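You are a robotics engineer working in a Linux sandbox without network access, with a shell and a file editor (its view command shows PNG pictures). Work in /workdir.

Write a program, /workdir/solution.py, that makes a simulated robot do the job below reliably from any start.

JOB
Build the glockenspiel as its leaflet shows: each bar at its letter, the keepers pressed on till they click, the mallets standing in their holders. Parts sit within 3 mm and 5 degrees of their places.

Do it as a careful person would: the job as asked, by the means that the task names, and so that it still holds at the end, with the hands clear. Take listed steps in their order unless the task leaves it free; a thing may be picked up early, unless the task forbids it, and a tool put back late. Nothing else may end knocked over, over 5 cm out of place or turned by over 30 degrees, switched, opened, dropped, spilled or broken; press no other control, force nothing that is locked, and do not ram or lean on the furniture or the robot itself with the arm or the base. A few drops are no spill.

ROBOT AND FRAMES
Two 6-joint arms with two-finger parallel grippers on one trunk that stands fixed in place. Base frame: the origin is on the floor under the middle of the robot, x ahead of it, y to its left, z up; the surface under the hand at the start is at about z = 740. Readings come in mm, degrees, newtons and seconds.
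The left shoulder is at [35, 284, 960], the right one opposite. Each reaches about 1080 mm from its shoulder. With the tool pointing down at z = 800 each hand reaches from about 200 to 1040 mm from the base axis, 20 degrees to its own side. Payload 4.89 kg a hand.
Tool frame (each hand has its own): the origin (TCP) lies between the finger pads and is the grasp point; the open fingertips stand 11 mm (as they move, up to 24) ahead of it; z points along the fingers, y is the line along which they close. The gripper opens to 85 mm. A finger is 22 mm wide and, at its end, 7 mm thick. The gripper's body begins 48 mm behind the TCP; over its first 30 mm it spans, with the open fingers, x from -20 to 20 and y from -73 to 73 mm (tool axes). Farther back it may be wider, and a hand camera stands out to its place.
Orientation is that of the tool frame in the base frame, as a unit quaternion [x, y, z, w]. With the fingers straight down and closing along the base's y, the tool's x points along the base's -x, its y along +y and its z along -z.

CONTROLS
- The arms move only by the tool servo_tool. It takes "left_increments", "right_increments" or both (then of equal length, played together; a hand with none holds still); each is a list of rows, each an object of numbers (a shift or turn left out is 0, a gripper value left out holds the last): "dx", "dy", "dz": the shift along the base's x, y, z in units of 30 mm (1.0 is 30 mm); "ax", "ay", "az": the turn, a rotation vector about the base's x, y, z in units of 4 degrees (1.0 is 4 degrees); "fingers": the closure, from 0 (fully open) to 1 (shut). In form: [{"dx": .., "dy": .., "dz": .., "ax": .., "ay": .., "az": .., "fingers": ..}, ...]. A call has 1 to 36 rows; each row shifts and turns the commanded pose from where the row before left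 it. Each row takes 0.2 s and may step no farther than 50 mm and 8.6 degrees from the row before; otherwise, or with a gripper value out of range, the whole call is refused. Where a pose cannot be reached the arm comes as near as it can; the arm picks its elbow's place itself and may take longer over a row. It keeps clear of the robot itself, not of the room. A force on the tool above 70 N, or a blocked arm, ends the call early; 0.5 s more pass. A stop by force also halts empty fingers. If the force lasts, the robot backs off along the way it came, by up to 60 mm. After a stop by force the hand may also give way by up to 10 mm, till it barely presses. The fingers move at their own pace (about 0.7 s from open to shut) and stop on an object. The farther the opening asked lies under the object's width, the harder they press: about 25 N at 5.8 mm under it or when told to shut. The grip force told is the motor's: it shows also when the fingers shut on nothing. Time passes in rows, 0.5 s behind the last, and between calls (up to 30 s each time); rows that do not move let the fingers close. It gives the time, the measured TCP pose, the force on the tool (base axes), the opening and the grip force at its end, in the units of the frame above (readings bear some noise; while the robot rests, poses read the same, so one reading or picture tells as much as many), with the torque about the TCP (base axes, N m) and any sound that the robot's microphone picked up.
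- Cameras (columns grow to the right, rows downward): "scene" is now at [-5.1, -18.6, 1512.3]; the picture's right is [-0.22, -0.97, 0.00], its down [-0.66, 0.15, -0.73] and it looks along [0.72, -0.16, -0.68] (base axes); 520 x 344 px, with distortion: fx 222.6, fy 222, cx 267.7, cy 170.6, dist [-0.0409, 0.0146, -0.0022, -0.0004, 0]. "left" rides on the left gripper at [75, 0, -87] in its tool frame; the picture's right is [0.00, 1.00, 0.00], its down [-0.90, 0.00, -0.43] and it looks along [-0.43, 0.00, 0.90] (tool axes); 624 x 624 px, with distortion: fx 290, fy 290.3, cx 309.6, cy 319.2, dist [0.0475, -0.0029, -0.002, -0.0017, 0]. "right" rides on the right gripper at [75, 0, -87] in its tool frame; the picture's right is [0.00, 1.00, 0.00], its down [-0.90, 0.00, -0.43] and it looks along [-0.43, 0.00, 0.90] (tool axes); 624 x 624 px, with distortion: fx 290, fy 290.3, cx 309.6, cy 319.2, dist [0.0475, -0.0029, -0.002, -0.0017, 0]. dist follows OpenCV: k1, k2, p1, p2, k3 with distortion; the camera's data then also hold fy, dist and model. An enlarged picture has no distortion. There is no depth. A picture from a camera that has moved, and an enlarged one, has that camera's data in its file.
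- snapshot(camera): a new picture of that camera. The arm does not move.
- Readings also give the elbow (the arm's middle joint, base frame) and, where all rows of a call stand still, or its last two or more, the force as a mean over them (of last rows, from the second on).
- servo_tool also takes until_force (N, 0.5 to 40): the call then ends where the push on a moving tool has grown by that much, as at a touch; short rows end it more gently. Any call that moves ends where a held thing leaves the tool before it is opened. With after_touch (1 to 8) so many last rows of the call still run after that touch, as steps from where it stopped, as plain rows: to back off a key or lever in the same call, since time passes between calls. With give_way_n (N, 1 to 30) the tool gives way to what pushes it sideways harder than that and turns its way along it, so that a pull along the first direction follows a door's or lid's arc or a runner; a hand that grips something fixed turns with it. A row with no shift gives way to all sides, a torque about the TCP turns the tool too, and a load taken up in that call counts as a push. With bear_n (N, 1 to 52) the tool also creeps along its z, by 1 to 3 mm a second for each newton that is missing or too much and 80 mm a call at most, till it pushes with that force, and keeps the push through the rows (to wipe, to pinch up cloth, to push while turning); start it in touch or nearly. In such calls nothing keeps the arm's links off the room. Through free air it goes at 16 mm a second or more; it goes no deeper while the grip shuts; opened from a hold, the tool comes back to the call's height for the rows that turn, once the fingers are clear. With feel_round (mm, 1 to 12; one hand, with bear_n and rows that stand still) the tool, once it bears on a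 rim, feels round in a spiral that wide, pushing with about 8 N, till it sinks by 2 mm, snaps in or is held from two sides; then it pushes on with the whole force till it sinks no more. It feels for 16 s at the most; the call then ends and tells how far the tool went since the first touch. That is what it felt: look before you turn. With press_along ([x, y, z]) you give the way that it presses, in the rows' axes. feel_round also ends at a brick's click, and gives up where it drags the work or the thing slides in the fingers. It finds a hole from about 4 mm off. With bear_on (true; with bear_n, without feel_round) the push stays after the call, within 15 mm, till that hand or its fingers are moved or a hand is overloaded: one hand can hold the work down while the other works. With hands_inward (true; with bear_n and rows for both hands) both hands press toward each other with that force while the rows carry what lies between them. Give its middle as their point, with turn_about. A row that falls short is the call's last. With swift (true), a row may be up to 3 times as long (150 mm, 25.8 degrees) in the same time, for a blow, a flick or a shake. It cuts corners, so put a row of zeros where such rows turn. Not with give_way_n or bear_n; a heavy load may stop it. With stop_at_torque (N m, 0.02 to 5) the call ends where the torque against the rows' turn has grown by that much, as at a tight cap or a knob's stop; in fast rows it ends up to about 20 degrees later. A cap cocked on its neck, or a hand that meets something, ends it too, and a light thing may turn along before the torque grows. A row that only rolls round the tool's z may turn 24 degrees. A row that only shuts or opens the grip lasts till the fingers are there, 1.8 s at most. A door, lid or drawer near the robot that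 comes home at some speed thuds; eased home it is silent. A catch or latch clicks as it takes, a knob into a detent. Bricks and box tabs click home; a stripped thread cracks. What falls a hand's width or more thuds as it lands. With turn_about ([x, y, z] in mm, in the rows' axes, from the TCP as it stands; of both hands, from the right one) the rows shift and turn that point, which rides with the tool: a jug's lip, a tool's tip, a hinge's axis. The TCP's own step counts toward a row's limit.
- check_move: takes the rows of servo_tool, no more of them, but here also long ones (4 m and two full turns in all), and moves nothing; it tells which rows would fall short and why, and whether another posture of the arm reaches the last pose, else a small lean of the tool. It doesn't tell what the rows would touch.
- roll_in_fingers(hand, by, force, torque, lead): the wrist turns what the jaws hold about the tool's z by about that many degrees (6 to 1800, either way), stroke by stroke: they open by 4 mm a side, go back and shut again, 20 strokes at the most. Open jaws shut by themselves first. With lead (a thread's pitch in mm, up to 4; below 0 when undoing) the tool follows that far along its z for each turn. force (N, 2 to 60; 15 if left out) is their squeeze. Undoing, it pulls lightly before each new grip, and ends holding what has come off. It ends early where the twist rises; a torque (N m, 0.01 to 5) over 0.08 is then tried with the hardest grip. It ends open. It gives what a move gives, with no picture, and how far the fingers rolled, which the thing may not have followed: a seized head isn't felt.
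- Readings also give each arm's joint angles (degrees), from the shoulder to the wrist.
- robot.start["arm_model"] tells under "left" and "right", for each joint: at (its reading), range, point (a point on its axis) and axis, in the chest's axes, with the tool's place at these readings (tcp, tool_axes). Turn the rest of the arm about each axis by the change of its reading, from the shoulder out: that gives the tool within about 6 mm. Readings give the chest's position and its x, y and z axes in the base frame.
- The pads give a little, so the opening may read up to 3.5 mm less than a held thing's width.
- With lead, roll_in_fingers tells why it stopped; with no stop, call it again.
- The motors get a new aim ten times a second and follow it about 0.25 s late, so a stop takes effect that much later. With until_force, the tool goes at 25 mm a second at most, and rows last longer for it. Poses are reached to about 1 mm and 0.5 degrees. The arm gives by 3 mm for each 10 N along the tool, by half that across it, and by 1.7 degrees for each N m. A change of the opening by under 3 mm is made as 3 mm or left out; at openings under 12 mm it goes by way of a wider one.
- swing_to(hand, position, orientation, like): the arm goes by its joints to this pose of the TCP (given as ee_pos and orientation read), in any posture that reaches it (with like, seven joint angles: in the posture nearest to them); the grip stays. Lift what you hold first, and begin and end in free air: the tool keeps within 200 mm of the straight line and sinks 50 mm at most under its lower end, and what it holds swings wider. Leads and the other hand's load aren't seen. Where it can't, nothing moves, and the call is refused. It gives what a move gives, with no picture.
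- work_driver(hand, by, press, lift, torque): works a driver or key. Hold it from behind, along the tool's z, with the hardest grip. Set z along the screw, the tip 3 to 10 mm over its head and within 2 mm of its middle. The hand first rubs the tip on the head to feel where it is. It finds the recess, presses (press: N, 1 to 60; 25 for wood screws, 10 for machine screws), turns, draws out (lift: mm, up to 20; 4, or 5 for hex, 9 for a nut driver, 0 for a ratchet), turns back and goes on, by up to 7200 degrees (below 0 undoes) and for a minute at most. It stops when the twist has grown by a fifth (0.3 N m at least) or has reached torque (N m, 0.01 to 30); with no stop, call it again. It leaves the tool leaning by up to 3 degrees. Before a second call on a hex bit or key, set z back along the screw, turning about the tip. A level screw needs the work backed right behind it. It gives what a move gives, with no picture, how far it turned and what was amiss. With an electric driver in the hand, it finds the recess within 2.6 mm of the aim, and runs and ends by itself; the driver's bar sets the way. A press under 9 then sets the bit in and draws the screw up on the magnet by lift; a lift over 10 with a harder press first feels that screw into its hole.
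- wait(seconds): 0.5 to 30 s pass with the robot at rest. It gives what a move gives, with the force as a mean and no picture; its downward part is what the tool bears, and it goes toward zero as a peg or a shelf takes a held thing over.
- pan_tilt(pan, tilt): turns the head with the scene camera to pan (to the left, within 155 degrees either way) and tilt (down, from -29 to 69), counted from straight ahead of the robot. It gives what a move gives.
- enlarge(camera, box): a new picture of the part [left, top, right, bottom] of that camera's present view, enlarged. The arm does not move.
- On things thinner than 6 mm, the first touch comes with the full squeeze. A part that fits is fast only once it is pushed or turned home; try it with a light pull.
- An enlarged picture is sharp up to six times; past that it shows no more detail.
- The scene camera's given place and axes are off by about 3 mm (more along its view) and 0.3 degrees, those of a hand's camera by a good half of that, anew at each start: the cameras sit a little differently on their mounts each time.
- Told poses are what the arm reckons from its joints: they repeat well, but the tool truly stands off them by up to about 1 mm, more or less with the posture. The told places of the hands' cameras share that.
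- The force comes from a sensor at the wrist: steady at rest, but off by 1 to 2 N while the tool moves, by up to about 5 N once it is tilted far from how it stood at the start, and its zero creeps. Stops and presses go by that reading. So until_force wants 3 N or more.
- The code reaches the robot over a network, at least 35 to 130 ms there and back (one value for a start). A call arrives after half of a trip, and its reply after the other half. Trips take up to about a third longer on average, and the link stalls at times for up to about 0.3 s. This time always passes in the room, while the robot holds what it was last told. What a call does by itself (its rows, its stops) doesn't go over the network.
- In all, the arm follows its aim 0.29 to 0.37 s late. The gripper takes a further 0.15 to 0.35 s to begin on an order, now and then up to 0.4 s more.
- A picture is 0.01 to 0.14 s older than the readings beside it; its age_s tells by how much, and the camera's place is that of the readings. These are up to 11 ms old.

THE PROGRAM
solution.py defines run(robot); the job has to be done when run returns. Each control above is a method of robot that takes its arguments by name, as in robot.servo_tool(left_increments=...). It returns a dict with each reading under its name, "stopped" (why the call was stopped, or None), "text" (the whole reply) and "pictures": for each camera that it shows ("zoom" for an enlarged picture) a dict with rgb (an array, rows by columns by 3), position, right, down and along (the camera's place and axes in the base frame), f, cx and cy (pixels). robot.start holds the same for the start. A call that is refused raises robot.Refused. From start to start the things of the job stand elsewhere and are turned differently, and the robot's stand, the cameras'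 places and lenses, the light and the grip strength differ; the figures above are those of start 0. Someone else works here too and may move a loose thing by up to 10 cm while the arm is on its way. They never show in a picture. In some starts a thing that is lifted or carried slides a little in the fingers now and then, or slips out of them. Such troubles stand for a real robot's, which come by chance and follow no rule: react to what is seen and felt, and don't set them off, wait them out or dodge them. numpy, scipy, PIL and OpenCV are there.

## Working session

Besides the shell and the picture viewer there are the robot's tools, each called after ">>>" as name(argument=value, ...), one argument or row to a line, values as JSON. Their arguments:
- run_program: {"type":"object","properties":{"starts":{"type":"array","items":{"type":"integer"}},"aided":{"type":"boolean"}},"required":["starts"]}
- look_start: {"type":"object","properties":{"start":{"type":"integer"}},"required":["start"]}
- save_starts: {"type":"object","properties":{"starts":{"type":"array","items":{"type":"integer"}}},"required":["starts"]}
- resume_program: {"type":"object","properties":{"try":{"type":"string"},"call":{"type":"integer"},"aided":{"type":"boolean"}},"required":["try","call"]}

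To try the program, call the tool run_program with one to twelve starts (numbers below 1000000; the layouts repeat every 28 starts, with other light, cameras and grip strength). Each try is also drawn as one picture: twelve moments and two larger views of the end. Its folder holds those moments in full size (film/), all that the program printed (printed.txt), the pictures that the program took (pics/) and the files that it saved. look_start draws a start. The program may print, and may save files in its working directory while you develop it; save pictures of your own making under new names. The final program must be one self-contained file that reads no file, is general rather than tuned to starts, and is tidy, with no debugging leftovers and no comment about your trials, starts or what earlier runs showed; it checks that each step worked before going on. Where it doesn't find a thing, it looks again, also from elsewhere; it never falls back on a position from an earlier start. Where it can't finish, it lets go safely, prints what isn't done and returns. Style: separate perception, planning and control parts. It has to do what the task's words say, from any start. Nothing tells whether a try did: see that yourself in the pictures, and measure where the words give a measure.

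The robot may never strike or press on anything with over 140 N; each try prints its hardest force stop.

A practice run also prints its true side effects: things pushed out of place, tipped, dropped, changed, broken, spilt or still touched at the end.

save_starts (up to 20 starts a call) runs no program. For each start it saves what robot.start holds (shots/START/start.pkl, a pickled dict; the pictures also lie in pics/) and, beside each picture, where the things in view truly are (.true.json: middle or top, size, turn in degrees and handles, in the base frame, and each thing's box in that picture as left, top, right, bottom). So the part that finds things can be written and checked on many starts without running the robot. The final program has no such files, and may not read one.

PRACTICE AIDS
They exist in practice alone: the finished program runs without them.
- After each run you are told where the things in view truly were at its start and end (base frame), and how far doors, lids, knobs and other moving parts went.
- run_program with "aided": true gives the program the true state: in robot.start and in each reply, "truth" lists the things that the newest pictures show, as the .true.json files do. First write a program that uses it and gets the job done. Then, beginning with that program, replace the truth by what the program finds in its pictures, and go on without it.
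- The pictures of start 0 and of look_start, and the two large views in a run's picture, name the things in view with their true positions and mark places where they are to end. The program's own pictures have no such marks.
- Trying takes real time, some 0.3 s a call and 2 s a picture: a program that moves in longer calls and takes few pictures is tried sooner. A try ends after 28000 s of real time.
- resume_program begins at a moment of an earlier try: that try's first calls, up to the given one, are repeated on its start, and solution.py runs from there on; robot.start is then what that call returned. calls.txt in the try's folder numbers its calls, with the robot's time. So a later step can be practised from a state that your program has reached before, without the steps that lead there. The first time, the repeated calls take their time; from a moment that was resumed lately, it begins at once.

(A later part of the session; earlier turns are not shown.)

```bash
cd /workdir && wc -l src/*.py && cat src/a_base.py src/b_kit.py
```

```text
   68 src/a_base.py
  129 src/b_kit.py
  184 src/c_see.py
  262 src/d_find.py
  204 src/e_plan.py
  129 src/f_move.py
  351 src/g_job.py
 1327 total
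"""Builds the glockenspiel of the leaflet: felts, bars, keepers, mallets.

Units are mm, degrees and newtons. A pose is a 4 x 4 matrix in the base frame.
A hand's pose is that of its shut fingertips; unturned, the fingers point down
and close along y, and the camera rides on the -x side.
"""
import itertools
from dataclasses import dataclass, replace

import cv2
import numpy as np
from scipy import ndimage
from scipy.optimize import least_squares
from scipy.spatial.transform import Rotation


class Trouble(Exception):
    """A step did not go as planned."""


# =============================================================================
# Geometry
# =============================================================================
def pose(xyz=(0, 0, 0), yaw=0.0, pitch=0.0, roll=0.0):
    result = np.eye(4)
    result[:3, :3] = Rotation.from_euler("ZXY", [yaw, roll, pitch], degrees=True).as_matrix()
    result[:3, 3] = xyz
    return result


def angles(where):
    """Yaw, pitch and roll of a pose."""
    yaw, roll, pitch = Rotation.from_matrix(where[:3, :3]).as_euler("ZXY", degrees=True)
    return np.array([yaw, pitch, roll])


def nudged(where, change):
    """The pose after a shift along and a turn about its own axes."""
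    step = np.eye(4)
    step[:3, :3] = Rotation.from_rotvec(change[3:], degrees=True).as_matrix()
    step[:3, 3] = change[:3]
    return where @ step


def shifted(where, shift):
    return pose(shift) @ where


def raised(where, height):
    return shifted(where, (0, 0, height))


def place(where, points):
    return np.asarray(points, float) @ where[:3, :3].T + where[:3, 3]


def difference(start, end):
    """Shift and rotation vector, in base axes, from one pose to another."""
    turn = Rotation.from_matrix(end[:3, :3] @ start[:3, :3].T).as_rotvec(degrees=True)
    return end[:3, 3] - start[:3, 3], turn


def lattice(xs, ys, zs=(0.0,)):
    return np.stack(np.meshgrid(xs, ys, zs, indexing="ij"), -1).astype(float)


inverse = np.linalg.inv
length = np.linalg.norm


def box(half_x, half_y, half_z):
    return lattice((-half_x, half_x), (-half_y, half_y), (-half_z, half_z)).reshape(-1, 3)


def ring(radius, z, x=0.0):
    turn = np.linspace(0, 2 * np.pi, max(4 * round(1.3 * radius), 12), endpoint=False)
    return np.stack([x + radius * np.cos(turn), radius * np.sin(turn), np.full(len(turn), z)], 1)


# =============================================================================
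# The robot's hand
# =============================================================================
FINGERTIP = 23.6
FULL_GAP = 85.0
SERVO_SHIFT, SERVO_TURN = 1.0, 0.5
TCP_IN_HAND = pose((0, 0, FINGERTIP), pitch=180)
HAND_BODY = np.vstack([lattice((-93, -66), (-25, 0, 25), (109,)).reshape(-1, 3),
                       lattice((-20, 20), (-60, 60), (71,)).reshape(-1, 3), [[58, -25, 89], [58, 25, 89]]])
PLAY = 7.0


def finger_points(gap):
    across = gap / 2 + np.array([0, 3.5, 7])
    return lattice(np.linspace(-11, 11, 7), np.r_[-across, across], gap ** 2 / 1000 + np.array([0, 5, 10])).reshape(-1, 3)


# =============================================================================
# The kit. The frame's origin lies on its plate amid the pins; its x points
# away from the letters and its y towards the low C. Felts and bars lie along
# their own x; keepers and mallets stand along their own z.
# =============================================================================
@dataclass(frozen=True, eq=False)
class Kind:
    """A sort of part: `solids` are convex point sets, `marks` flat figures on it."""
    family: str
    name: str
    width: float
    solids: tuple
    marks: tuple = ()

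    @property
    def corners(self):
        return np.vstack(self.solids)

    @property
    def size(self):
        return np.ptp(self.corners, axis=0).max()


NOTES = ("low C", "D", "E", "F", "G", "A", "B", "high C")
DOT_HUES = np.array([2, 24, 48, 105, 175, 228, 295, 342])
BAR_LENGTHS = 160 * 2 ** (-np.array([0, 2, 4, 5, 7, 9, 11, 12]) / 24)
HOLE_OFFSETS = 0.276 * BAR_LENGTHS
STATIONS = 133.0 - 38.0 * np.arange(8)
LETTERS = np.array([[-88.74, 133.78, 0], [-86.60, 95.68, 0], [-84.54, 57.91, 0],
                    [-81.59, 20.08, 0], [-80.55, -18.48, 0], [-78.73, -56.61, 0],
                    [-76.23, -94.31, 0], [-74.15, -132.09, 0]])
ROUGH_PLATE_HEIGHT = 761.0
LEAFLET_X = 170.0
TABLE_Z, MAT_Z, RACK_Z, CHANNEL_Z, FELT_Z, HOLDER_Z, PIN_Z = -21.0, -13.0, -5.0, 19.0, 29.0, 30.0, 43.0

FELT = Kind("felt", "felt strip", 10, (box(150, 5, 5),))
BARS = tuple(Kind("bar", f"{note} bar", 25, (box(span / 2, 12.5, 2.5),),
                  (ring(8, 2.5), ring(2.5, 2.5, -hole), ring(2.5, 2.5, hole), box(span / 2, 12.5, 0) + [0, 0, 2.5]))
             for note, span, hole in zip(NOTES, BAR_LENGTHS, HOLE_OFFSETS))
KEEPER = Kind("keeper", "keeper", 13, (np.vstack([ring(6.5, -7), ring(6.5, 5), ring(4.2, 7)]),))
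MALLET_HEAD, MALLET_END = 75.0, -132.0
MALLET = Kind("mallet", "mallet", 8,
              (np.vstack([ring(11 * np.cos(a), MALLET_HEAD + 11 * np.sin(a)) for a in np.radians(range(-85, 90, 10))]),
               np.vstack([ring(4, MALLET_HEAD - 11), ring(4, MALLET_END + 1), ring(3, MALLET_END)])))
MALLET_FOOT = replace(MALLET, solids=(np.minimum(MALLET.solids[1], (4, 4, MALLET_END + 25)),))


@dataclass(eq=False)
class Part:
    """A part as it was seen; `support` is the share of its outline that the picture bears out."""
    kind: Kind
    pose: np.ndarray
    support: float = 1.0
    picture: object = None

    @property
    def middle(self):
        return self.pose[:3, 3]

    @property
    def corners(self):
        return place(self.pose, self.kind.corners)

    @property
    def foot(self):
        return self.corners[:, 2].min()

    def surroundings(self, margin):
        """The corners of a level box around the part."""
        low, high = self.corners.min(0), self.corners.max(0)
        return box(*((high - low) / 2 + (margin, margin, 0))) + (low + high) / 2


@dataclass(frozen=True, eq=False)
class Seat:
    """A part's place in the frame. It is guided over the last `depth` mm, and is in once it lacks only `slack`."""
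    name: str
    kind: Kind
    pose: np.ndarray
    depth: float
    slack: float


SEATS = (Seat("far felt strip", FELT, pose((49, 0, CHANNEL_Z + 5), 87.22), 4, 1.0),
         Seat("near felt strip", FELT, pose((-49, 0, CHANNEL_Z + 5), 92.78), 4, 1.0),
         *(Seat(bar.name, bar, pose((0, y, FELT_Z + 2.5)), 14, 3.5) for bar, y in zip(BARS, STATIONS)),
         *(Seat(f"keeper of {note}", KEEPER, pose((x, y, FELT_Z + 12.2)), 9, 4)
           for note, x, y in zip(NOTES, HOLE_OFFSETS, STATIONS)),
         Seat("far mallet", MALLET, pose((22, -180.7, -MALLET_END)), 30, 8),
         Seat("near mallet", MALLET, pose((-30, -180.7, -MALLET_END)), 30, 8))


def over_plate(points, margin=0.0):
    """Whether points, given in the frame's axes, lie over its plate."""
    return (np.abs(points[..., 0]) < 95 + margin) & (np.abs(points[..., 1] + 20) < 180 + margin)


def skyline(points):
    """The height that the hand's body has to keep at these points, given in the frame's axes."""
    across = np.where(over_plate(points, 10), np.abs(points[:, 0]), np.inf)
    return np.select([across < 65, across < 95], [PIN_Z + 10, FELT_Z + 10], 15)
```

```bash
cd /workdir && cat src/c_see.py
```

```text
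# =============================================================================
# Perception
# =============================================================================
class Picture:
    """A hand camera's picture; `mount` corrects its told pose and `gains` its colours."""

    def __init__(self, data, mount=np.zeros(6), gains=np.ones(3)):
        self.rgb = (np.asarray(data["rgb"])[..., :3] * gains).astype(np.float32)
        self.told = np.eye(4)
        axes = np.array([data["right"], data["down"], data["along"]], float).T
        self.told[:3, :3] = Rotation.from_matrix(axes).as_matrix()
        self.told[:3, 3] = data["position"]
        self.camera = nudged(self.told, mount)
        self.focal = np.array([data["f"], data.get("fy", data["f"])], float)
        self.middle = np.array([data["cx"], data["cy"]], float) - 0.5
        self.distortion = np.array(data.get("dist", np.zeros(5)), float)

    @property
    def eye(self):
        return self.camera[:3, 3]

    def pixels(self, points):
        local = place(inverse(self.camera), points)
        depth = np.maximum(local[..., 2], 1e-3)
        x, y = np.clip(local[..., 0] / depth, -2, 2), np.clip(local[..., 1] / depth, -2, 2)
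        k1, k2, p1, p2, k3 = self.distortion
        r2 = x * x + y * y
        gain = 1 + r2 * (k1 + r2 * (k2 + r2 * k3))
        bent = np.stack([x * gain + 2 * p1 * x * y + p2 * (r2 + 2 * x * x),
                         y * gain + 2 * p2 * x * y + p1 * (r2 + 2 * y * y)], -1)
        return bent * self.focal + self.middle

    def shows(self, points):
        pixels = self.pixels(points)
        return np.all((pixels > 1) & (pixels < np.array(self.rgb.shape[1::-1]) - 2), -1)

    def colours(self, points):
        """The colours at a 2-D array of points; black outside the picture."""
        pixels = self.pixels(points).astype(np.float32)
        return np.maximum(cv2.remap(self.rgb, pixels, None, cv2.INTER_CUBIC), 0)

    def at_height(self, points, z):
        """Where the lines of sight through these points meet a level plane."""
        rays = np.asarray(points, float) - self.eye
        return self.eye + rays * ((z - self.eye[2]) / rays[..., 2])[..., None]


class Plan:
    """A picture redrawn as seen from above on the x-y plane of a pose."""

    def __init__(self, picture, plane, half_x, half_y, cell):
        self.plane, self.cell = plane, cell
        self.corner = -np.array([half_x, half_y], float)
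        grid = lattice(np.arange(-half_x, half_x + 1e-6, cell), np.arange(-half_y, half_y + 1e-6, cell))
        self.points = place(plane, grid[:, :, 0])
        self.rgb = picture.colours(self.points)
        self.seen = picture.shows(self.points)

    def point(self, index):
        return place(self.plane, [*(self.corner + np.asarray(index) * self.cell), 0])

    def blobs(self, mask, least, most):
        """Middle, long side, short side, heading and cells of each patch with an area in this range."""
        count, labels, stats, middles = cv2.connectedComponentsWithStats((mask & self.seen).astype(np.uint8))
        for label in range(1, count):
            if least <= stats[label, cv2.CC_STAT_AREA] * self.cell ** 2 <= most:
                cells = np.nonzero(labels == label)
                spread, axes = np.linalg.eigh(np.cov(cells))
                short, long = np.sqrt(12 * np.maximum(spread, 0)) * self.cell
                along = self.plane[:3, :2] @ axes[:, 1]
                heading = np.degrees(np.arctan2(along[1], along[0]))
                yield self.point(middles[label][::-1]), long, short, heading, cells


def tints(rgb):
    """Red and blue against green, as logarithms: the same in light and shade."""
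    logs = np.log(rgb + 6)
    return logs[..., 0] - logs[..., 1], logs[..., 2] - logs[..., 1]


def is_brown(rgb):
    red, blue = tints(rgb)
    return (red > 0.3) & (blue < -0.1)


def is_felt(rgb):
    red, blue = tints(rgb)
    return (red > 0.6) & (red + blue > 0.7)


def search_frame(picture, plate):
    """The frame's rough pose, from its row of eight pale letters on brown wood at about this height."""
    centre = picture.at_height(place(picture.camera, [0, 0, 100]), plate)
    plan = Plan(picture, pose(centre), 350, 400, 1.0)
    green = cv2.GaussianBlur(plan.rgb[..., 1], (0, 0), 1.0)
    ground = cv2.morphologyEx(green, cv2.MORPH_OPEN, np.ones((15, 15)))
    brown = cv2.blur(is_brown(plan.rgb).astype(np.float32), (19, 19))
    for contrast in (1.7, 1.45, 2.1):
        pale = (green > contrast * ground + 8) & (brown > 0.45)
        marks = np.array([b[0] for b in plan.blobs(pale, 15, 170) if b[1] < 19 and b[2] > 4]).reshape(-1, 3)
        row = LETTERS[0] - LETTERS[-1]
        for first, last in itertools.permutations(marks, 2):
            span = first - last
            if abs(length(span) - length(row)) > 15:
                continue
            expected = last + np.outer(np.linspace(0, 1, 8), span)
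            if (length(expected[:, None] - marks, axis=2).min(1) < 4).sum() < 8:
                continue
            frame = pose(yaw=np.degrees(np.arctan2(span[1], span[0]) - np.arctan2(row[1], row[0])))
            frame = shifted(frame, (first + last) / 2 - place(frame, LETTERS[[0, -1]].mean(0)))
            sides = [is_brown(Plan(picture, frame @ pose((x, 0, 0)), 6, 120, 3).rgb).mean() for x in (-55, -110)]
            if sides[0] > sides[1] + 0.2:
                return frame
    return None


def read_letters(picture, frame):
    """The middles of the letters that show whole near their places: (number, point) pairs."""
    found = []
    for number, letter in enumerate(LETTERS):
        middle = place(frame, letter)
        for reach in (12.0, 7.5, 7.5):
            plan = Plan(picture, shifted(frame, middle - frame[:3, 3]), reach, reach, 0.3)
            if plan.seen.mean() < 0.7:
                break
            green = plan.rgb[..., 1]
            ground, ink = np.percentile(green[plan.seen], (35, 97))
            if ink < 1.3 * ground + 8:
                break
            weight = np.clip((green - ground) / (ink - ground) - 0.25, 0, 0.6)
            middle = plan.point(ndimage.center_of_mass(weight))
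        else:
            rim = np.ones(green.shape, bool)
            rim[3:-3, 3:-3] = False
            clean = is_brown(plan.rgb[rim]).mean() > 0.72 and (weight[rim] > 0.3).mean() < 0.02
            if clean and plan.seen.all() and 18 < (weight > 0.25).sum() * plan.cell ** 2 < 85:
                found.append((number, middle))
    return found


def sight_misses(camera, told, seen, points):
    """By how many mm the lines of sight from `told` through `seen` miss these points, were the camera at `camera`."""
    rays = place(inverse(told), seen)
    rays /= length(rays, axis=-1, keepdims=True)
    return np.cross(rays, place(inverse(camera), points))


def track_frame(picture, frame):
    """The frame's pose as this picture shows it, or None if too few letters show."""
    letters = read_letters(picture, frame)
    if len(letters) < 3:
        return None
    numbers, seen = map(np.array, zip(*letters))
    spread = np.array([3, 3, 0.7, 0.1, 0.01, 1.0])

    def misses(change):
        points = place(nudged(frame, change), LETTERS[numbers])
        return np.r_[sight_misses(picture.camera, picture.camera, seen, points).ravel() / 0.15, change / spread]

    fit = least_squares(misses, np.zeros(6), loss="soft_l1", x_scale=spread)
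    if np.median(length(fit.fun[:-6].reshape(-1, 3), axis=1)) > 4:
        return None
    tracked = nudged(frame, fit.x)
    return pose(tracked[:3, 3], angles(tracked)[0])


def calibrate(pictures, frame):
    """The camera's mounting error and the frame's pose, from the letters in several views."""
    views = [(picture, *map(np.array, zip(*letters))) for picture in pictures
             if len(letters := read_letters(picture, frame)) >= 3]
    if len(views) < 3:
        raise Trouble("too few views of the letters")
    spread = np.array([1.5, 1.5, 3, 0.2, 0.2, 0.2, 30, 30, 30, 10])

    def misses(guess):
        moved = frame @ pose(guess[6:9], guess[9])
        parts = [sight_misses(nudged(picture.told, guess[:6]), picture.camera, seen,
                              place(moved, LETTERS[numbers])).ravel() / 0.6 for picture, numbers, seen in views]
        return np.concatenate([*parts, guess / spread])

    guess = least_squares(misses, np.zeros(10), loss="soft_l1", x_scale=spread).x
    return guess[:6], frame @ pose(guess[6:9], guess[9])
```

```bash
cd /workdir && cat src/d_find.py
```

```text
MAT_GREY = 70.0


def colour_gains(picture, frame):
    """Gains that make the mat in front of the frame a plain grey."""
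    plan = Plan(picture, frame @ pose((-150, 0, MAT_Z)), 50, 150, 2.0)
    red, _ = tints(plan.rgb)
    return MAT_GREY / np.median(plan.rgb[plan.seen & (red < np.percentile(red[plan.seen], 50))], axis=0)


def outline(picture, kind, where):
    """Points along the part's outline in its own axes, with the outline's direction at each."""
    points, directions = [], []
    for cloud in kind.solids + kind.marks:
        local = place(inverse(picture.camera) @ where, cloud)
        flat = local[:, :2] / np.maximum(local[:, 2:], 5)
        corners = cloud[cv2.convexHull(flat.astype(np.float32) * 1000, returnPoints=False)[:, 0]]
        sides = np.roll(corners, -1, axis=0) - corners
        counts = np.clip(np.round(length(sides, axis=1) / 1.3), 1, 30).astype(int)
        shares = np.concatenate([(np.arange(count) + 0.5) / count for count in counts])
        sides = sides.repeat(counts, axis=0)
        points.append(corners.repeat(counts, axis=0) + sides * shares[:, None])
        directions.append(sides / length(sides, axis=1, keepdims=True))
    return np.vstack(points), np.vstack(directions)


def nearest_edges(picture, points, directions, reach):
    """For each point, the edge across its direction: pixel, normal, pixels per mm, and strength."""
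    pixels = picture.pixels(points)
    tangents = picture.pixels(points + 0.1 * directions) - pixels
    tangents /= np.maximum(length(tangents, axis=1, keepdims=True), 1e-9)
    normals = tangents[:, ::-1] * [1, -1]
    scale = picture.focal[0] / np.maximum(place(inverse(picture.camera), points)[:, 2], 5)
    step = np.maximum(reach * scale / 16, 0.3)
    offsets = np.arange(-20, 21)
    across = pixels[:, None] + normals[:, None] * (step[:, None] * offsets)[..., None]
    profile = sum(cv2.remap(picture.rgb, (across + aside * tangents[:, None]).astype(np.float32), None,
                            cv2.INTER_LINEAR) for aside in (-1.5, 0, 1.5)) / 3
    slope = length(ndimage.gaussian_filter1d(profile, 1.5, axis=1, order=1), axis=2)
    contrast = slope * 4 / (ndimage.gaussian_filter1d(length(profile, axis=2), 3, axis=1) + 15)
    peaks = (slope >= np.roll(slope, 1, 1)) & (slope >= np.roll(slope, -1, 1)) & (np.abs(offsets) < 18)
    best = np.argmax(np.sqrt(contrast) * peaks * np.exp(-0.5 * (offsets / 11) ** 2), axis=1).clip(1, 39)
    index = np.arange(len(points))
    before, at, after = (slope[index, best + k] for k in (-1, 0, 1))
    offset = offsets[best] + np.clip(0.5 * (after - before) / np.maximum(2 * at - before - after, 1e-6), -0.5, 0.5)
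    strength = np.clip(contrast[index, best] / 0.15, 0, 1) * picture.shows(points)
    return pixels + normals * (offset * step)[:, None], normals, scale, strength


def fit_part(picture, kind, guess, spread, reach=4.0):
    """Moves the part's outline onto the picture's edges; `spread` says how far off the guess may be."""
    change, spread = np.zeros(6), np.asarray(spread, float)
    for reach in np.geomspace(reach, 0.6, 6):
        where = nudged(guess, change)
        points, directions = outline(picture, kind, where)
        edges, normals, scale, strength = nearest_edges(picture, place(where, points),
                                                        directions @ where[:3, :3].T, reach)

        def misses(trial):
            return np.sum((picture.pixels(place(nudged(guess, trial), points)) - edges) * normals, 1) / scale

        slopes = np.stack([misses(change + 0.01 * axis) - misses(change) for axis in np.eye(6)], 1) / 0.01
        tolerance = max(0.25 * reach, 0.4 / np.median(scale))
        for _ in range(4):
            miss = misses(change)
            weight = strength / (tolerance ** 2 + miss ** 2) / 2
            change = change - np.linalg.solve(slopes.T * weight @ slopes + np.diag(spread ** -2),
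                                              slopes.T @ (weight * miss) + change / spread ** 2)
    on_edge = strength * np.exp(-0.5 * (misses(change) / tolerance) ** 2)
    return Part(kind, nudged(guess, change), on_edge.mean(), picture)


def best_of(parts):
    return max(parts, key=lambda part: part.support)


def best_fit(picture, kind, guesses, spread, reach=4.0):
    return best_of(fit_part(picture, kind, guess, spread, reach) for guess in guesses)


def strip_heading(picture, middle, radii, half_width):
    """The direction in which a strip of this width runs from the point."""
    headings = np.arange(0, 360, 1.0)
    grid = lattice(radii, np.array([-1, 1]).repeat(2) * half_width + [-2.5, 2, -2, 2.5]).reshape(-1, 3)
    colours = picture.colours(np.stack([place(pose(middle, heading), grid) for heading in headings]))
    logs = np.log(colours + 10).reshape(len(headings), -1, 4, 3)
    edges = np.minimum(length(logs[:, :, 0] - logs[:, :, 1], axis=2), length(logs[:, :, 2] - logs[:, :, 3], axis=2))
    return headings[np.argmax(ndimage.gaussian_filter1d(np.minimum(edges, 0.8).mean(1), 1, mode="wrap"))]


def find_felts(picture, plan, frame):
    for middle, long, short, heading, _ in plan.blobs(is_felt(plan.rgb), 1200, 9000):
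        if long > 230 and short < 25:
            guesses = [pose(picture.at_height(middle, frame[2, 3] + z + 5), heading) for z in (MAT_Z, CHANNEL_Z)]
            yield best_fit(picture, FELT, guesses, (8, 3, 8, 3, 3, 2), 6.0)


def find_bars(picture, plan, frame):
    red, blue = tints(plan.rgb)
    dots = []
    for strength in (0.75, 0.5, 0.3, 0.18):
        for middle, long, short, _, cells in plan.blobs(np.hypot(red, blue) > strength, 120, 420):
            if long < 1.35 * short and len(cells[0]) * plan.cell ** 2 > 0.95 * long * short \
                    and all(length(middle - dot) > 10 for dot, _ in dots):
                dots.append((middle, np.median(plan.rgb[cells], axis=0)))
    for middle, colour in dots:
        hue = cv2.cvtColor(np.float32([[colour]]), cv2.COLOR_RGB2HSV)[0, 0, 0]
        off = np.abs((DOT_HUES - hue + 180) % 360 - 180)
        heading = strip_heading(picture, middle, np.arange(-52, 53, 4), 12.5)
        guesses = [pose(picture.at_height(middle, frame[2, 3] + z + 5) - [0, 0, 2.5], heading)
                   for z in (RACK_Z, MAT_Z, FELT_Z)]
        fits = [best_fit(picture, BARS[note], guesses, (3, 3, 8, 2, 4, 3)) for note in np.flatnonzero(off < off.min() + 12)]
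        yield best_of(fits)


def black_spots(plan):
    """Points amid black patches of about a keeper's size."""
    green = np.where(plan.rgb.any(2), plan.rgb[..., 1], MAT_GREY)
    shade = np.log(cv2.GaussianBlur(green, (0, 0), 1.2 / plan.cell) + 6)

    def around(radius):
        steps = np.round(ring(radius, 0)[::round(radius / 3), :2] / plan.cell).astype(int)
        return np.sort([np.roll(shade, step, (0, 1)) for step in steps], axis=0)

    darkness = around(12.5)[4] - around(4.0)[-3]
    peaks = (darkness == ndimage.maximum_filter(darkness, round(14 / plan.cell))) & (darkness > 0.2)
    return plan.points[peaks & plan.seen & (np.hypot(*tints(cv2.blur(plan.rgb, (5, 5)))) < 0.45)]


def slide_keeper(picture, guess):
    """A keeper at that place near the guess where it is most plainly dark within its outline and light without."""
    points, _ = outline(picture, KEEPER, guess)
    shifts = lattice(*[np.linspace(-6, 6, 21)] * 2).reshape(-1, 1, 3)
    inner, outer = (np.log(picture.colours(place(guess, points * scale) + shifts)[..., 1] + 6) for scale in (0.9, 1.1))
    scores = np.clip((outer - inner) / 0.25, -1, 1).mean(1)
    return Part(KEEPER, shifted(guess, shifts[scores.argmax(), 0]), scores.max())


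def fit_lying_keeper(picture, middle):
    """Seen from the side a keeper is nearly square, so each of the four sides is tried as its top."""
    keeper = best_of(slide_keeper(picture, pose(middle, heading, 90)) for heading in range(0, 90, 15))
    for turns, shifts in (((0, 90), (0,)), ((0, 90, 180, 270), (-1.5, 0, 1.5))):
        guesses = [keeper.pose @ pose(roll=turn) @ pose((0, 0, shift)) for turn in turns for shift in shifts]
        keeper = best_fit(picture, KEEPER, guesses, (2, 2, 2, 10, 2, 0.01), 2.0)
    return keeper


def find_keepers(picture, plan, frame):
    for point in black_spots(plan):
        on_frame = over_plate(place(inverse(frame), point), -10)
        levels = frame[2, 3] + np.array((0, FELT_Z + 5) if on_frame else (MAT_Z, TABLE_Z))
        middles = [picture.at_height(point, level + 7) for level in levels]
        guesses = [slide_keeper(picture, pose(middle)).pose for middle in middles]
        keeper = best_fit(picture, KEEPER, guesses, (2, 2, 2, 2, 2, 0.01), 2.0)
        if keeper.support < 0.85:
            lying = best_of(fit_lying_keeper(picture, middle) for middle in middles)
            keeper = lying if lying.support > keeper.support + 0.05 else keeper
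        if keeper.support > (0.85 if on_frame else 0.6):
            yield keeper


def find_balls(plan, most):
    red, blue = tints(plan.rgb)
    return [middle for middle, long, short, _, _ in plan.blobs((blue > 0.4) & (red < 0.1), 270, most) if long < 1.8 * short]


def find_mallets(picture, plan, frame):
    for middle in find_balls(plan, 1000):
        ball = picture.at_height(middle, frame[2, 3] + MAT_Z + 13)
        heading = strip_heading(picture, ball, np.arange(20, 195, 4), 4) + 180
        guesses = [pose(ball, heading, pitch) @ pose((0, 0, -MALLET_HEAD)) for pitch in (90, 88)]
        yield best_fit(picture, MALLET, guesses, (6, 3, 3, 2, 3, 0.01))


FINDERS = {"felt": find_felts, "bar": find_bars, "keeper": find_keepers, "mallet": find_mallets}


def find_parts(picture, frame, area, family):
    """The parts of this family that lie between the points of `area`."""
    low, high = area.min(0), area.max(0)
    half = (high - low)[:2] / 2
    plan = Plan(picture, pose((low + high) / 2), *half, max(half.max() / 330, 0.4))
    plan.seen &= place(inverse(frame), plan.points)[..., 0] < 135
    return [part for part in FINDERS[family](picture, plan, frame) if part.support > 0.4]


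def grounded(part, plate):
    """The part fitted anew as lying flat or standing straight on the nearest of the kit's levels, if it does."""
    yaw, pitch, roll = angles(part.pose)
    if part.kind is MALLET:
        return part
    if part.kind is KEEPER:
        axis = part.pose[:3, 2]
        tilt = np.degrees(np.arccos(axis[2]))
        square = pose(part.middle, np.degrees(np.arctan2(axis[1], axis[0])) * (tilt > 45), 90 * round(tilt / 90))
    else:
        square = pose(part.middle, yaw)
    half_height = part.middle[2] - Part(part.kind, square).foot
    levels = plate + half_height + np.array([TABLE_Z, MAT_Z, *((RACK_Z,) if part.kind in BARS else ())])
    level = levels[np.argmin(np.abs(levels - part.middle[2]))]
    askew = part.kind is not KEEPER and length(difference(part.pose, square)[1][:2]) > 4
    if askew or abs(level - part.middle[2]) > 4:
        return part
    square[:3, 3] = part.picture.at_height(part.middle, level)
    upright = np.abs(square[2, :3])
    spread = np.r_[2 - 1.9 * upright, 0.02 + 3 * upright]
    return fit_part(part.picture, part.kind, square, spread, 1.5)


def fit_held(picture, kind, guess, gap):
    """Where a held part is; felt and rubber are squashed to the width of the grip."""
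    squash = (1, min((gap - 0.45) / kind.width, 1), 1) if kind in (FELT, KEEPER) else 1
    squashed = replace(kind, solids=tuple(solid * squash for solid in kind.solids))
    spread = {FELT: (0.05, 1, 0.5, 0.5, 1, 1), KEEPER: (1, 1, 1, 0.5, 0.5, 0.01)}.get(kind, (2, 1, 1.5, 1, 4, 1))
    return replace(fit_part(picture, squashed, guess, spread), kind=kind)


def fit_mallet_end(picture, guess):
    """Where a held mallet is, the height of its lower end being known."""
    guesses = [guess @ pose(pitch=pitch) for pitch in (0, -3, 3, -6, 6)]
    return replace(best_fit(picture, MALLET_FOOT, guesses, (0.5, 1, 0.02, 1, 3, 0.01)), kind=MALLET)


def shows_hole(keeper):
    """Whether the keeper's upper end has the hole in it."""
    middle, rim = (keeper.picture.colours(place(keeper.pose, ring(radius, 7))[None]).mean() for radius in (1.0, 3.8))
    return middle < 0.7 * rim


def cluttered(picture, points):
    """Which of these points lie over something else than the bare mat."""
    return (np.hypot(*tints(picture.colours(points[None])[0])) > 0.25) & picture.shows(points)


def over_board(part, points, level):
    """Which of these points, around a part on the table, lie over the board with the mat or over its rim."""
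    picture = part.picture
    probes = points[:, None] * (1, 1, 0) + ring(4.5, level)
    local = place(inverse(part.pose), picture.at_height(probes, part.middle[2]))
    beside = np.any(np.abs(local) > np.abs(part.kind.corners).max(0) + 2, axis=2)
    grey = np.subtract(*tints(picture.colours(probes))) < 0.18
    return (grey & beside & picture.shows(probes)).mean(1) > 0.08


def offset(part, where):
    """By how many mm the picture shows the part's outline off the outline that it would have at this pose."""
    points = [[0, 0, -7], [0, 0, 7]] if part.kind is KEEPER else part.kind.corners
    camera = part.picture.camera
    return length(sight_misses(camera, camera, place(part.pose, points), place(where, points)), axis=1).max()


def sits(picture, kind, where):
    """Whether the picture shows a part at this pose; a mallet may lean a little in its holder."""
    if kind is MALLET:
        head = where @ pose((0, 0, MALLET_HEAD))
        return any(length(ball - head[:3, 3]) < 18 for ball in find_balls(Plan(picture, head, 35, 35, 0.5), 600))
    if kind is FELT:
        return is_felt(cv2.blur(Plan(picture, where @ pose((0, 0, 5)), 146, 2, 0.5).rgb, (3, 3))).mean() > 0.7
    part = fit_part(picture, kind, where, (2, 2, 2, 1, 1, 1), 3)
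    return part.support > 0.5 and offset(part, where) < 2.2
```

```bash
cd /workdir && cat src/e_plan.py src/f_move.py
```

```text
# =============================================================================
# Planning
# =============================================================================
class Reach:
    """Tells how far an arm is from being stretched out."""

    def __init__(self, model, chest):
        points, axes = np.array(model["point"], float), np.array(model["axis"], float)
        sideways = axes[1] / length(axes[1])
        flat = points - np.outer(points @ sideways, sideways)
        self.base = points[0] + chest
        self.links = length(flat[3] - flat[1]) + length(flat[4] - flat[3])
        self.offset = (points[5] - points[0]) @ sideways
        self.forearm_to_wrist = length(flat[6] - flat[5] - axes[6] * ((flat[6] - flat[5]) @ axes[6]))
        self.wrist_to_tip = abs((np.array(model["tcp"]) - points[5]) @ axes[6]) + FINGERTIP

    def spare(self, hand):
        up = hand[:3, 2]
        wrist = hand[:3, 3] + up * self.wrist_to_tip - self.base
        heading = np.arctan2(wrist[1], wrist[0]) - np.arcsin(np.clip(self.offset / length(wrist[:2]), -1, 1))
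        ahead = np.array([np.cos(heading), np.sin(heading), 0])
        link = np.cross([-ahead[1], ahead[0], 0], up)
        end = wrist - self.forearm_to_wrist * link / length(link)
        return self.links - np.hypot(end @ ahead, end[2])

    def drawn_in(self, hand, margin=4.0):
        """The pose, moved towards the arm's base if it is out of reach."""
        for _ in range(3):
            inward = (self.base - hand[:3, 3]) * [1, 1, 0]
            hand = shifted(hand, inward / length(inward) * max(0.0, margin - self.spare(hand)))
        return hand


def viewpoint(reach, point, distance, yaw=0.0, pitch=0.0, roll=0.0):
    """The hand pose whose camera shows the point clear of the fingers, leaning back if it must."""
    upright = pose((0, 0, 0), yaw, pitch, roll) @ pose((75 - 0.14 * distance, 0, distance - 111))
    inward = reach.base - point
    heading = np.degrees(np.arctan2(inward[1], inward[0]))
    for lean in range(0, 41, 4):
        hand = pose(point, heading, lean) @ pose(yaw=-heading) @ upright
        if reach.spare(hand) > 12:
            break
    return hand


def holds(part, cramped):
    """Hand poses, in the part's axes, in which it can be held, each with a cost; fewer if it goes among others."""
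    def tip_height(corner_height, pitch):
        return corner_height - 11 * np.sin(np.radians(pitch))

    if part.kind is FELT:
        return [(pose((along, 0, tip_height(0.5, pitch)), 0, pitch), 0.2 * abs(along) - 0.4 * pitch)
                for along in (0, -38, 38) for pitch in (0, -10)]
    if part.kind in BARS:
        usual = itertools.product((0,), (0, -10, -15, -20, -25), (0, -5, 5, -10, 10))
        stretched = () if cramped else itertools.product((0, -12), (-25, -33), (-13, 13, -16, 16))
        return [(pose((along, 0, -4), 0, pitch, roll), 0.3 * abs(along)) for along, pitch, roll in (*usual, *stretched)]
    if part.kind is MALLET:
        return [(pose(pitch=pitch) @ pose((0, 0, -4), yaw), 0) for pitch, yaw in ((-50, 0), (-90, 0), (-90, 180))]
    if tilt(part.pose) < 45:
        return [(pose((-0.16 * pitch, 0, tip_height(-4.5, pitch)), 0, pitch), 0) for pitch in (0, -10, -15, -20, -25, -30)]
    level = pose(pitch=-tilt(part.pose))
    by_sides = [(level @ pose((-along * np.sign(lean), 0, 1), 0, lean) @ pose(yaw=yaw), along)
                for lean in (35, -35) for along in (2, 5) for yaw in (0, 180)]
    by_ends = [(level @ pose(yaw=yaw) @ pose((aside, 0, -3.5)), abs(aside)) for yaw in (90, -90) for aside in (0, -7, 7)]
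    return by_sides + by_ends


def tilt(where):
    return np.degrees(np.arccos(np.clip(where[2, 2], -1, 1)))


def twins(kind, where):
    """The poses in which the part looks as it does at this one."""
    spins = kind in (KEEPER, MALLET) and abs(where[2, 2]) > 0.7
    return [where @ pose(yaw=yaw) for yaw in range(0, 360, 15 if spins else 180)]


@dataclass(eq=False)
class Transfer:
    """A hand takes a part at `start` and brings it to `end`; `hold` is the hand's pose in the part's axes."""
    cost: float
    hand: object
    kind: Kind
    hold: np.ndarray
    start: np.ndarray
    end: np.ndarray


class Planner:
    """Chooses the hand, the hold and, where one hold won't do, a place for changing it."""

    def __init__(self, hands):
        self.hands = hands
        self.blocked, self.balls = [], []

    def strain(self, hand, frame, where):
        """How awkward a pose is for the hand; without end if it is out of reach or the hand would hit something."""
        spare = min(hand.reach.spare(where), hand.reach.spare(raised(where, 30))) if where[2, 2] > 0.5 else 0
        if spare < 9:
            return np.inf
        yaw, pitch, roll = angles(where)
        local = inverse(frame) @ where
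        body = place(local, HAND_BODY)
        hits = np.any(body[:, 2] < skyline(body)) or np.any(body[:, 0] > LEAFLET_X)
        for x, y, z in place(inverse(local), np.reshape(self.balls, (-1, 3))):
            hits |= -120 < x < 80 and abs(y) < 95 and z > -20
        if hits or abs(yaw) > 125:
            return np.inf
        return 0.2 * abs(pitch) + 0.5 * abs(roll) + 0.02 * abs(yaw) + 0.4 * max(22 - spare, 0)

    def grips(self, part, frame, hold, cramped):
        """Cost, part pose and hold of each way to take the part by this hold, the fingers clear of the ground."""
        plate = frame[2, 3]
        on_table = part.foot < plate + TABLE_Z + 4
        ground = plate + (0 if over_plate(place(inverse(frame), part.middle), -10) else MAT_Z)
        most_lift = 5.5 if part.kind is not KEEPER else 3 if cramped else 8
        for start in twins(part.kind, part.pose):
            if (start @ hold)[2, 2] < 0.5:
                continue
            fingers = place(start @ hold, finger_points(part.kind.width + PLAY))
            if on_table:
                ground = plate + np.where(over_board(part, fingers, plate + MAT_Z), MAT_Z, TABLE_Z)
            lift = max((ground + 1.2 - fingers[:, 2]).max(), 0)
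            hand = raised(start @ hold, lift)
            cost = 3 * lift + 40 * sum(length(np.concatenate(difference(hand, other))) < 20 for other in self.blocked)
            if part.picture and not on_table:
                room = place(hand, finger_points(part.kind.width + PLAY + 3) * (1.15, 1, 1))
                cost += np.sum(cluttered(part.picture, room) & (room[:, 2] < ground + 17))
            if lift <= most_lift:
                yield cost, start, inverse(start) @ hand

    def transfer(self, part, frame, ends, cramped):
        """The easiest way to bring the part to one of these (cost, pose) pairs, or None."""
        best = Transfer(np.inf, *[None] * 5)
        for hold, hold_cost in holds(part, cramped):
            grips = list(self.grips(part, frame, hold, cramped))
            for hand in self.hands if grips else ():
                take, start, held = min(((cost + self.strain(hand, frame, start @ held), start, held)
                                         for cost, start, held in grips), key=first)
                if take < best.cost:
                    put, end = min(((cost + self.strain(hand, frame, end @ held) - np.trace(end.T[:3, :3] @ start[:3, :3]), end)
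                                    for cost, end in ends), key=first)
                    put += 3
                    if hold_cost + take + put < best.cost:
                        best = Transfer(hold_cost + take + put, hand, part.kind, held, start, end)
        return best if best.hand else None

    def to_seat(self, part, frame, seat):
        if part.kind is KEEPER and tilt(part.pose) > 45:
            return None
        rolls = (0, -5, 5, -10, 10, -15, 15, -20, 20) if seat.kind is FELT else (0,)
        ends = [(0.5 * abs(roll), resting(seat.kind, end @ pose(roll=roll), Part(seat.kind, end).foot))
                for end in twins(seat.kind, frame @ seat.pose) for roll in rolls]
        return self.transfer(part, frame, ends, cramped=True)

    def to_press(self, frame, top):
        """The hand and its pose for pressing with the shut fingertips on a keeper's top."""
        ways = [(self.strain(hand, frame, end), hand, end) for hand in self.hands for pitch in range(0, -31, -5)
                for end in [top @ pose(pitch=pitch) @ pose((9 * (pitch < 0), 0, 0))]]
        cost, hand, end = min(ways, key=first)
        return Transfer(cost, hand, KEEPER, np.eye(4), end, end)

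    def to_spot(self, part, frame, seat, spots):
        """The way to the spot from which the part gets to its seat best; a toppled keeper is turned towards upright."""
        ends = []
        for spot in spots:
            onward = self.to_seat(Part(part.kind, spot), frame, seat)
            cost = onward.cost if onward else 200
            if part.kind is KEEPER and tilt(part.pose) > 45:
                ways = [(0, yaw, tilt(part.pose) - 70) for yaw in range(0, 360, 30)]
                ways += [(50, yaw, tilt(part.pose)) for yaw in (120, 180, 240)]
                ends += [(cost + extra, resting(KEEPER, pose(spot[:3, 3], yaw, pitch), Part(KEEPER, spot).foot))
                         for extra, yaw, pitch in ways]
            else:
                ends += [(cost, end) for end in twins(part.kind, spot)]
        return self.transfer(part, frame, ends, cramped=False) if ends else None


def first(items):
    return items[0]


def resting(kind, where, level):
    """The pose, raised or lowered till the part's lowest point is at this level."""
    return raised(where, level - Part(kind, where).foot)


def free_spots(kind, frame, rack_slots, others):
    """Poses at which a part can be put down clear of the others: on the mat before the frame, or on a rack."""
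    lying = pose(yaw=90, pitch=88 if kind is MALLET else 0)
    spots = [resting(kind, frame @ pose((x, y, 0)) @ lying, frame[2, 3] + MAT_Z)
             for x in (-130, -160) for y in ((-100, -20, 60) if kind is KEEPER else (-20,))]
    if kind in BARS:
        spots = [*rack_slots, *spots]

    def spine(part):
        ends = part.corners[np.argsort(part.kind.corners[:, np.ptp(part.kind.corners, axis=0).argmax()])[[0, -1]]]
        return np.linspace(*ends, 30)[:, :2]

    return [spot for spot in spots if all(
        length(spine(Part(kind, spot))[:, None] - spine(other), axis=2).min() > 24 for other in others)]


# =============================================================================
# Control
# =============================================================================
class Hand:
    """One arm with its gripper and camera."""

    def __init__(self, robot, side):
        self.robot, self.side = robot, side
        self.reading = robot.start
        self.reach = Reach(robot.start["arm_model"][side], np.array(robot.start["chest position"]))
        self.mount, self.gains = np.zeros(6), np.ones(3)
        self.first_picture = Picture(robot.start["pictures"][side])
        self.camera_in_hand = inverse(self.pose) @ self.first_picture.camera

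    @property
    def pose(self):
        tcp = pose(self.reading[f"{self.side}_ee_pos"])
        tcp[:3, :3] = Rotation.from_quat(self.reading[f"{self.side}_orientation"]).as_matrix()
        return tcp @ inverse(TCP_IN_HAND)

    @property
    def gap(self):
        return self.reading[f"{self.side}_finger_gap"]

    @property
    def force(self):
        return np.array(self.reading[f"{self.side}_ft_force"])

    @property
    def torque(self):
        return np.array(self.reading[f"{self.side}_ft_torque"])

    def as_first_seen(self, where, points):
        """Points that stand to the first picture as these would to a picture taken from `where`."""
        return place(self.first_picture.camera @ inverse(where @ self.camera_in_hand), points)

    def would_show(self, where, points):
        return self.first_picture.shows(self.as_first_seen(where, points))

    def look(self, points):
        """An enlarged picture of that part of the view which holds these points."""
        pixels = self.first_picture.pixels(self.as_first_seen(self.pose, points))
        size = np.array(self.first_picture.rgb.shape[1::-1])
        low, high = np.clip(pixels.min(0) - 8, 0, size), np.clip(pixels.max(0) + 8, 0, size)
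        side = np.clip((high - low).max(), size.min() / 6, size.min())
        corner = np.clip((low + high - side) / 2, 0, size - side)
        reply = self.robot.enlarge(camera=self.side, box=[int(edge) for edge in (*corner, *(corner + side))])
        return Picture(reply["pictures"]["zoom"], self.mount, self.gains)

    def play(self, rows, **options):
        """Runs rows in as many calls as they need; tells whether a force stopped them."""
        for first in range(0, len(rows), 36):
            self.reading = self.robot.servo_tool(**{f"{self.side}_increments": rows[first:first + 36]}, **options)
            if self.reading["stopped"]:
                return True
        return False

    def rows_through(self, poses):
        tcps = [where @ TCP_IN_HAND for where in (self.pose, *poses)]
        return [row(*difference(a, b)) for a, b in zip(tcps, tcps[1:])]

    def move(self, *targets, gap=None, pace=30.0):
        """Glides through free air to each of these poses in turn."""
        path, start = [], self.pose
        for target in targets:
            path += glide(start, target, pace)
            start = target
        rows = self.rows_through([self.reach.drawn_in(where) for where in path])
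        if gap is not None:
            rows[0]["fingers"] = 1 - gap / FULL_GAP
        if self.play(rows):
            raise Trouble(f"a move was stopped: {self.reading['stopped']}")

    def travel(self, target, height, gap=None, pace=30.0):
        """Goes up to this height, across, and down to the target."""
        start = self.pose
        corners = [raised(end, height - end[2, 3]) for end in (start, target) if end[2, 3] < height - 2]
        self.move(*corners, target, gap=gap, pace=pace)

    def settle(self, target):
        """Takes out what is left of the way to the target, in the servo's smallest steps."""
        if length(difference(self.pose, target)[0]) > 6:
            self.move(target)
        for _ in range(4):
            shift, turn = difference(self.pose @ TCP_IN_HAND, target @ TCP_IN_HAND)
            if length(shift) > 8:
                raise Trouble(f"the {self.side} hand does not get to its place")
            shift = np.round(shift / SERVO_SHIFT) * SERVO_SHIFT * (np.abs(shift) > 0.6 * SERVO_SHIFT)
            turn = np.round(turn / SERVO_TURN) * SERVO_TURN * (np.abs(turn) > 0.6 * SERVO_TURN)
            if not (shift.any() or turn.any()):
                return
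            self.play([row(shift, turn), {}])

    def set_gap(self, gap):
        self.play([{"fingers": 1 - gap / FULL_GAP}])

    def holds(self, kind):
        return kind.width - 4 < self.gap < kind.width + 2.5 and self.reading[f"{self.side}_gripper_force"] > 5

    def feel(self, way, force, step=1.0):
        """Goes this way till it meets that force; tells how many mm of the way are left."""
        goal, count = self.pose[:3, 3] + way, int(np.ceil(length(way) / step))
        self.play([row(np.divide(way, count))] * count, until_force=force)
        return (goal - self.pose[:3, 3]) @ way / length(way)

    def bear(self, force, rows=({},) * 5, **options):
        """Pushes straight down with this force while the rows run."""
        self.play(list(rows), bear_n=force, press_along=[0, 0, -1], **options)

    def heard_click(self):
        return any(line.startswith("heard") and ("snap" in line or "click" in line)
                   for line in self.reading["text"].splitlines())


def row(shift, turn=(0, 0, 0)):
    values = [*np.divide(shift, 30), *np.divide(turn, 4)]
    return {name: float(value) for name, value in zip(("dx", "dy", "dz", "ax", "ay", "az"), values)}


def glide(start, end, pace):
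    """Poses along a straight way, one for each row, slow at both ends."""
    turn = angles(end) - angles(start)
    shift = end[:3, 3] - start[:3, 3]
    tcp_way = length(shift) + np.radians(np.abs(turn).sum()) * FINGERTIP
    count = int(np.ceil(max(tcp_way / pace, np.abs(turn).sum() / 5.0, 1)))
    shares = (1 - np.cos(np.pi * np.arange(1, count + 1) / count)) / 2
    return [pose(start[:3, 3] + share * shift, *(angles(start) + share * turn)) for share in shares]
```

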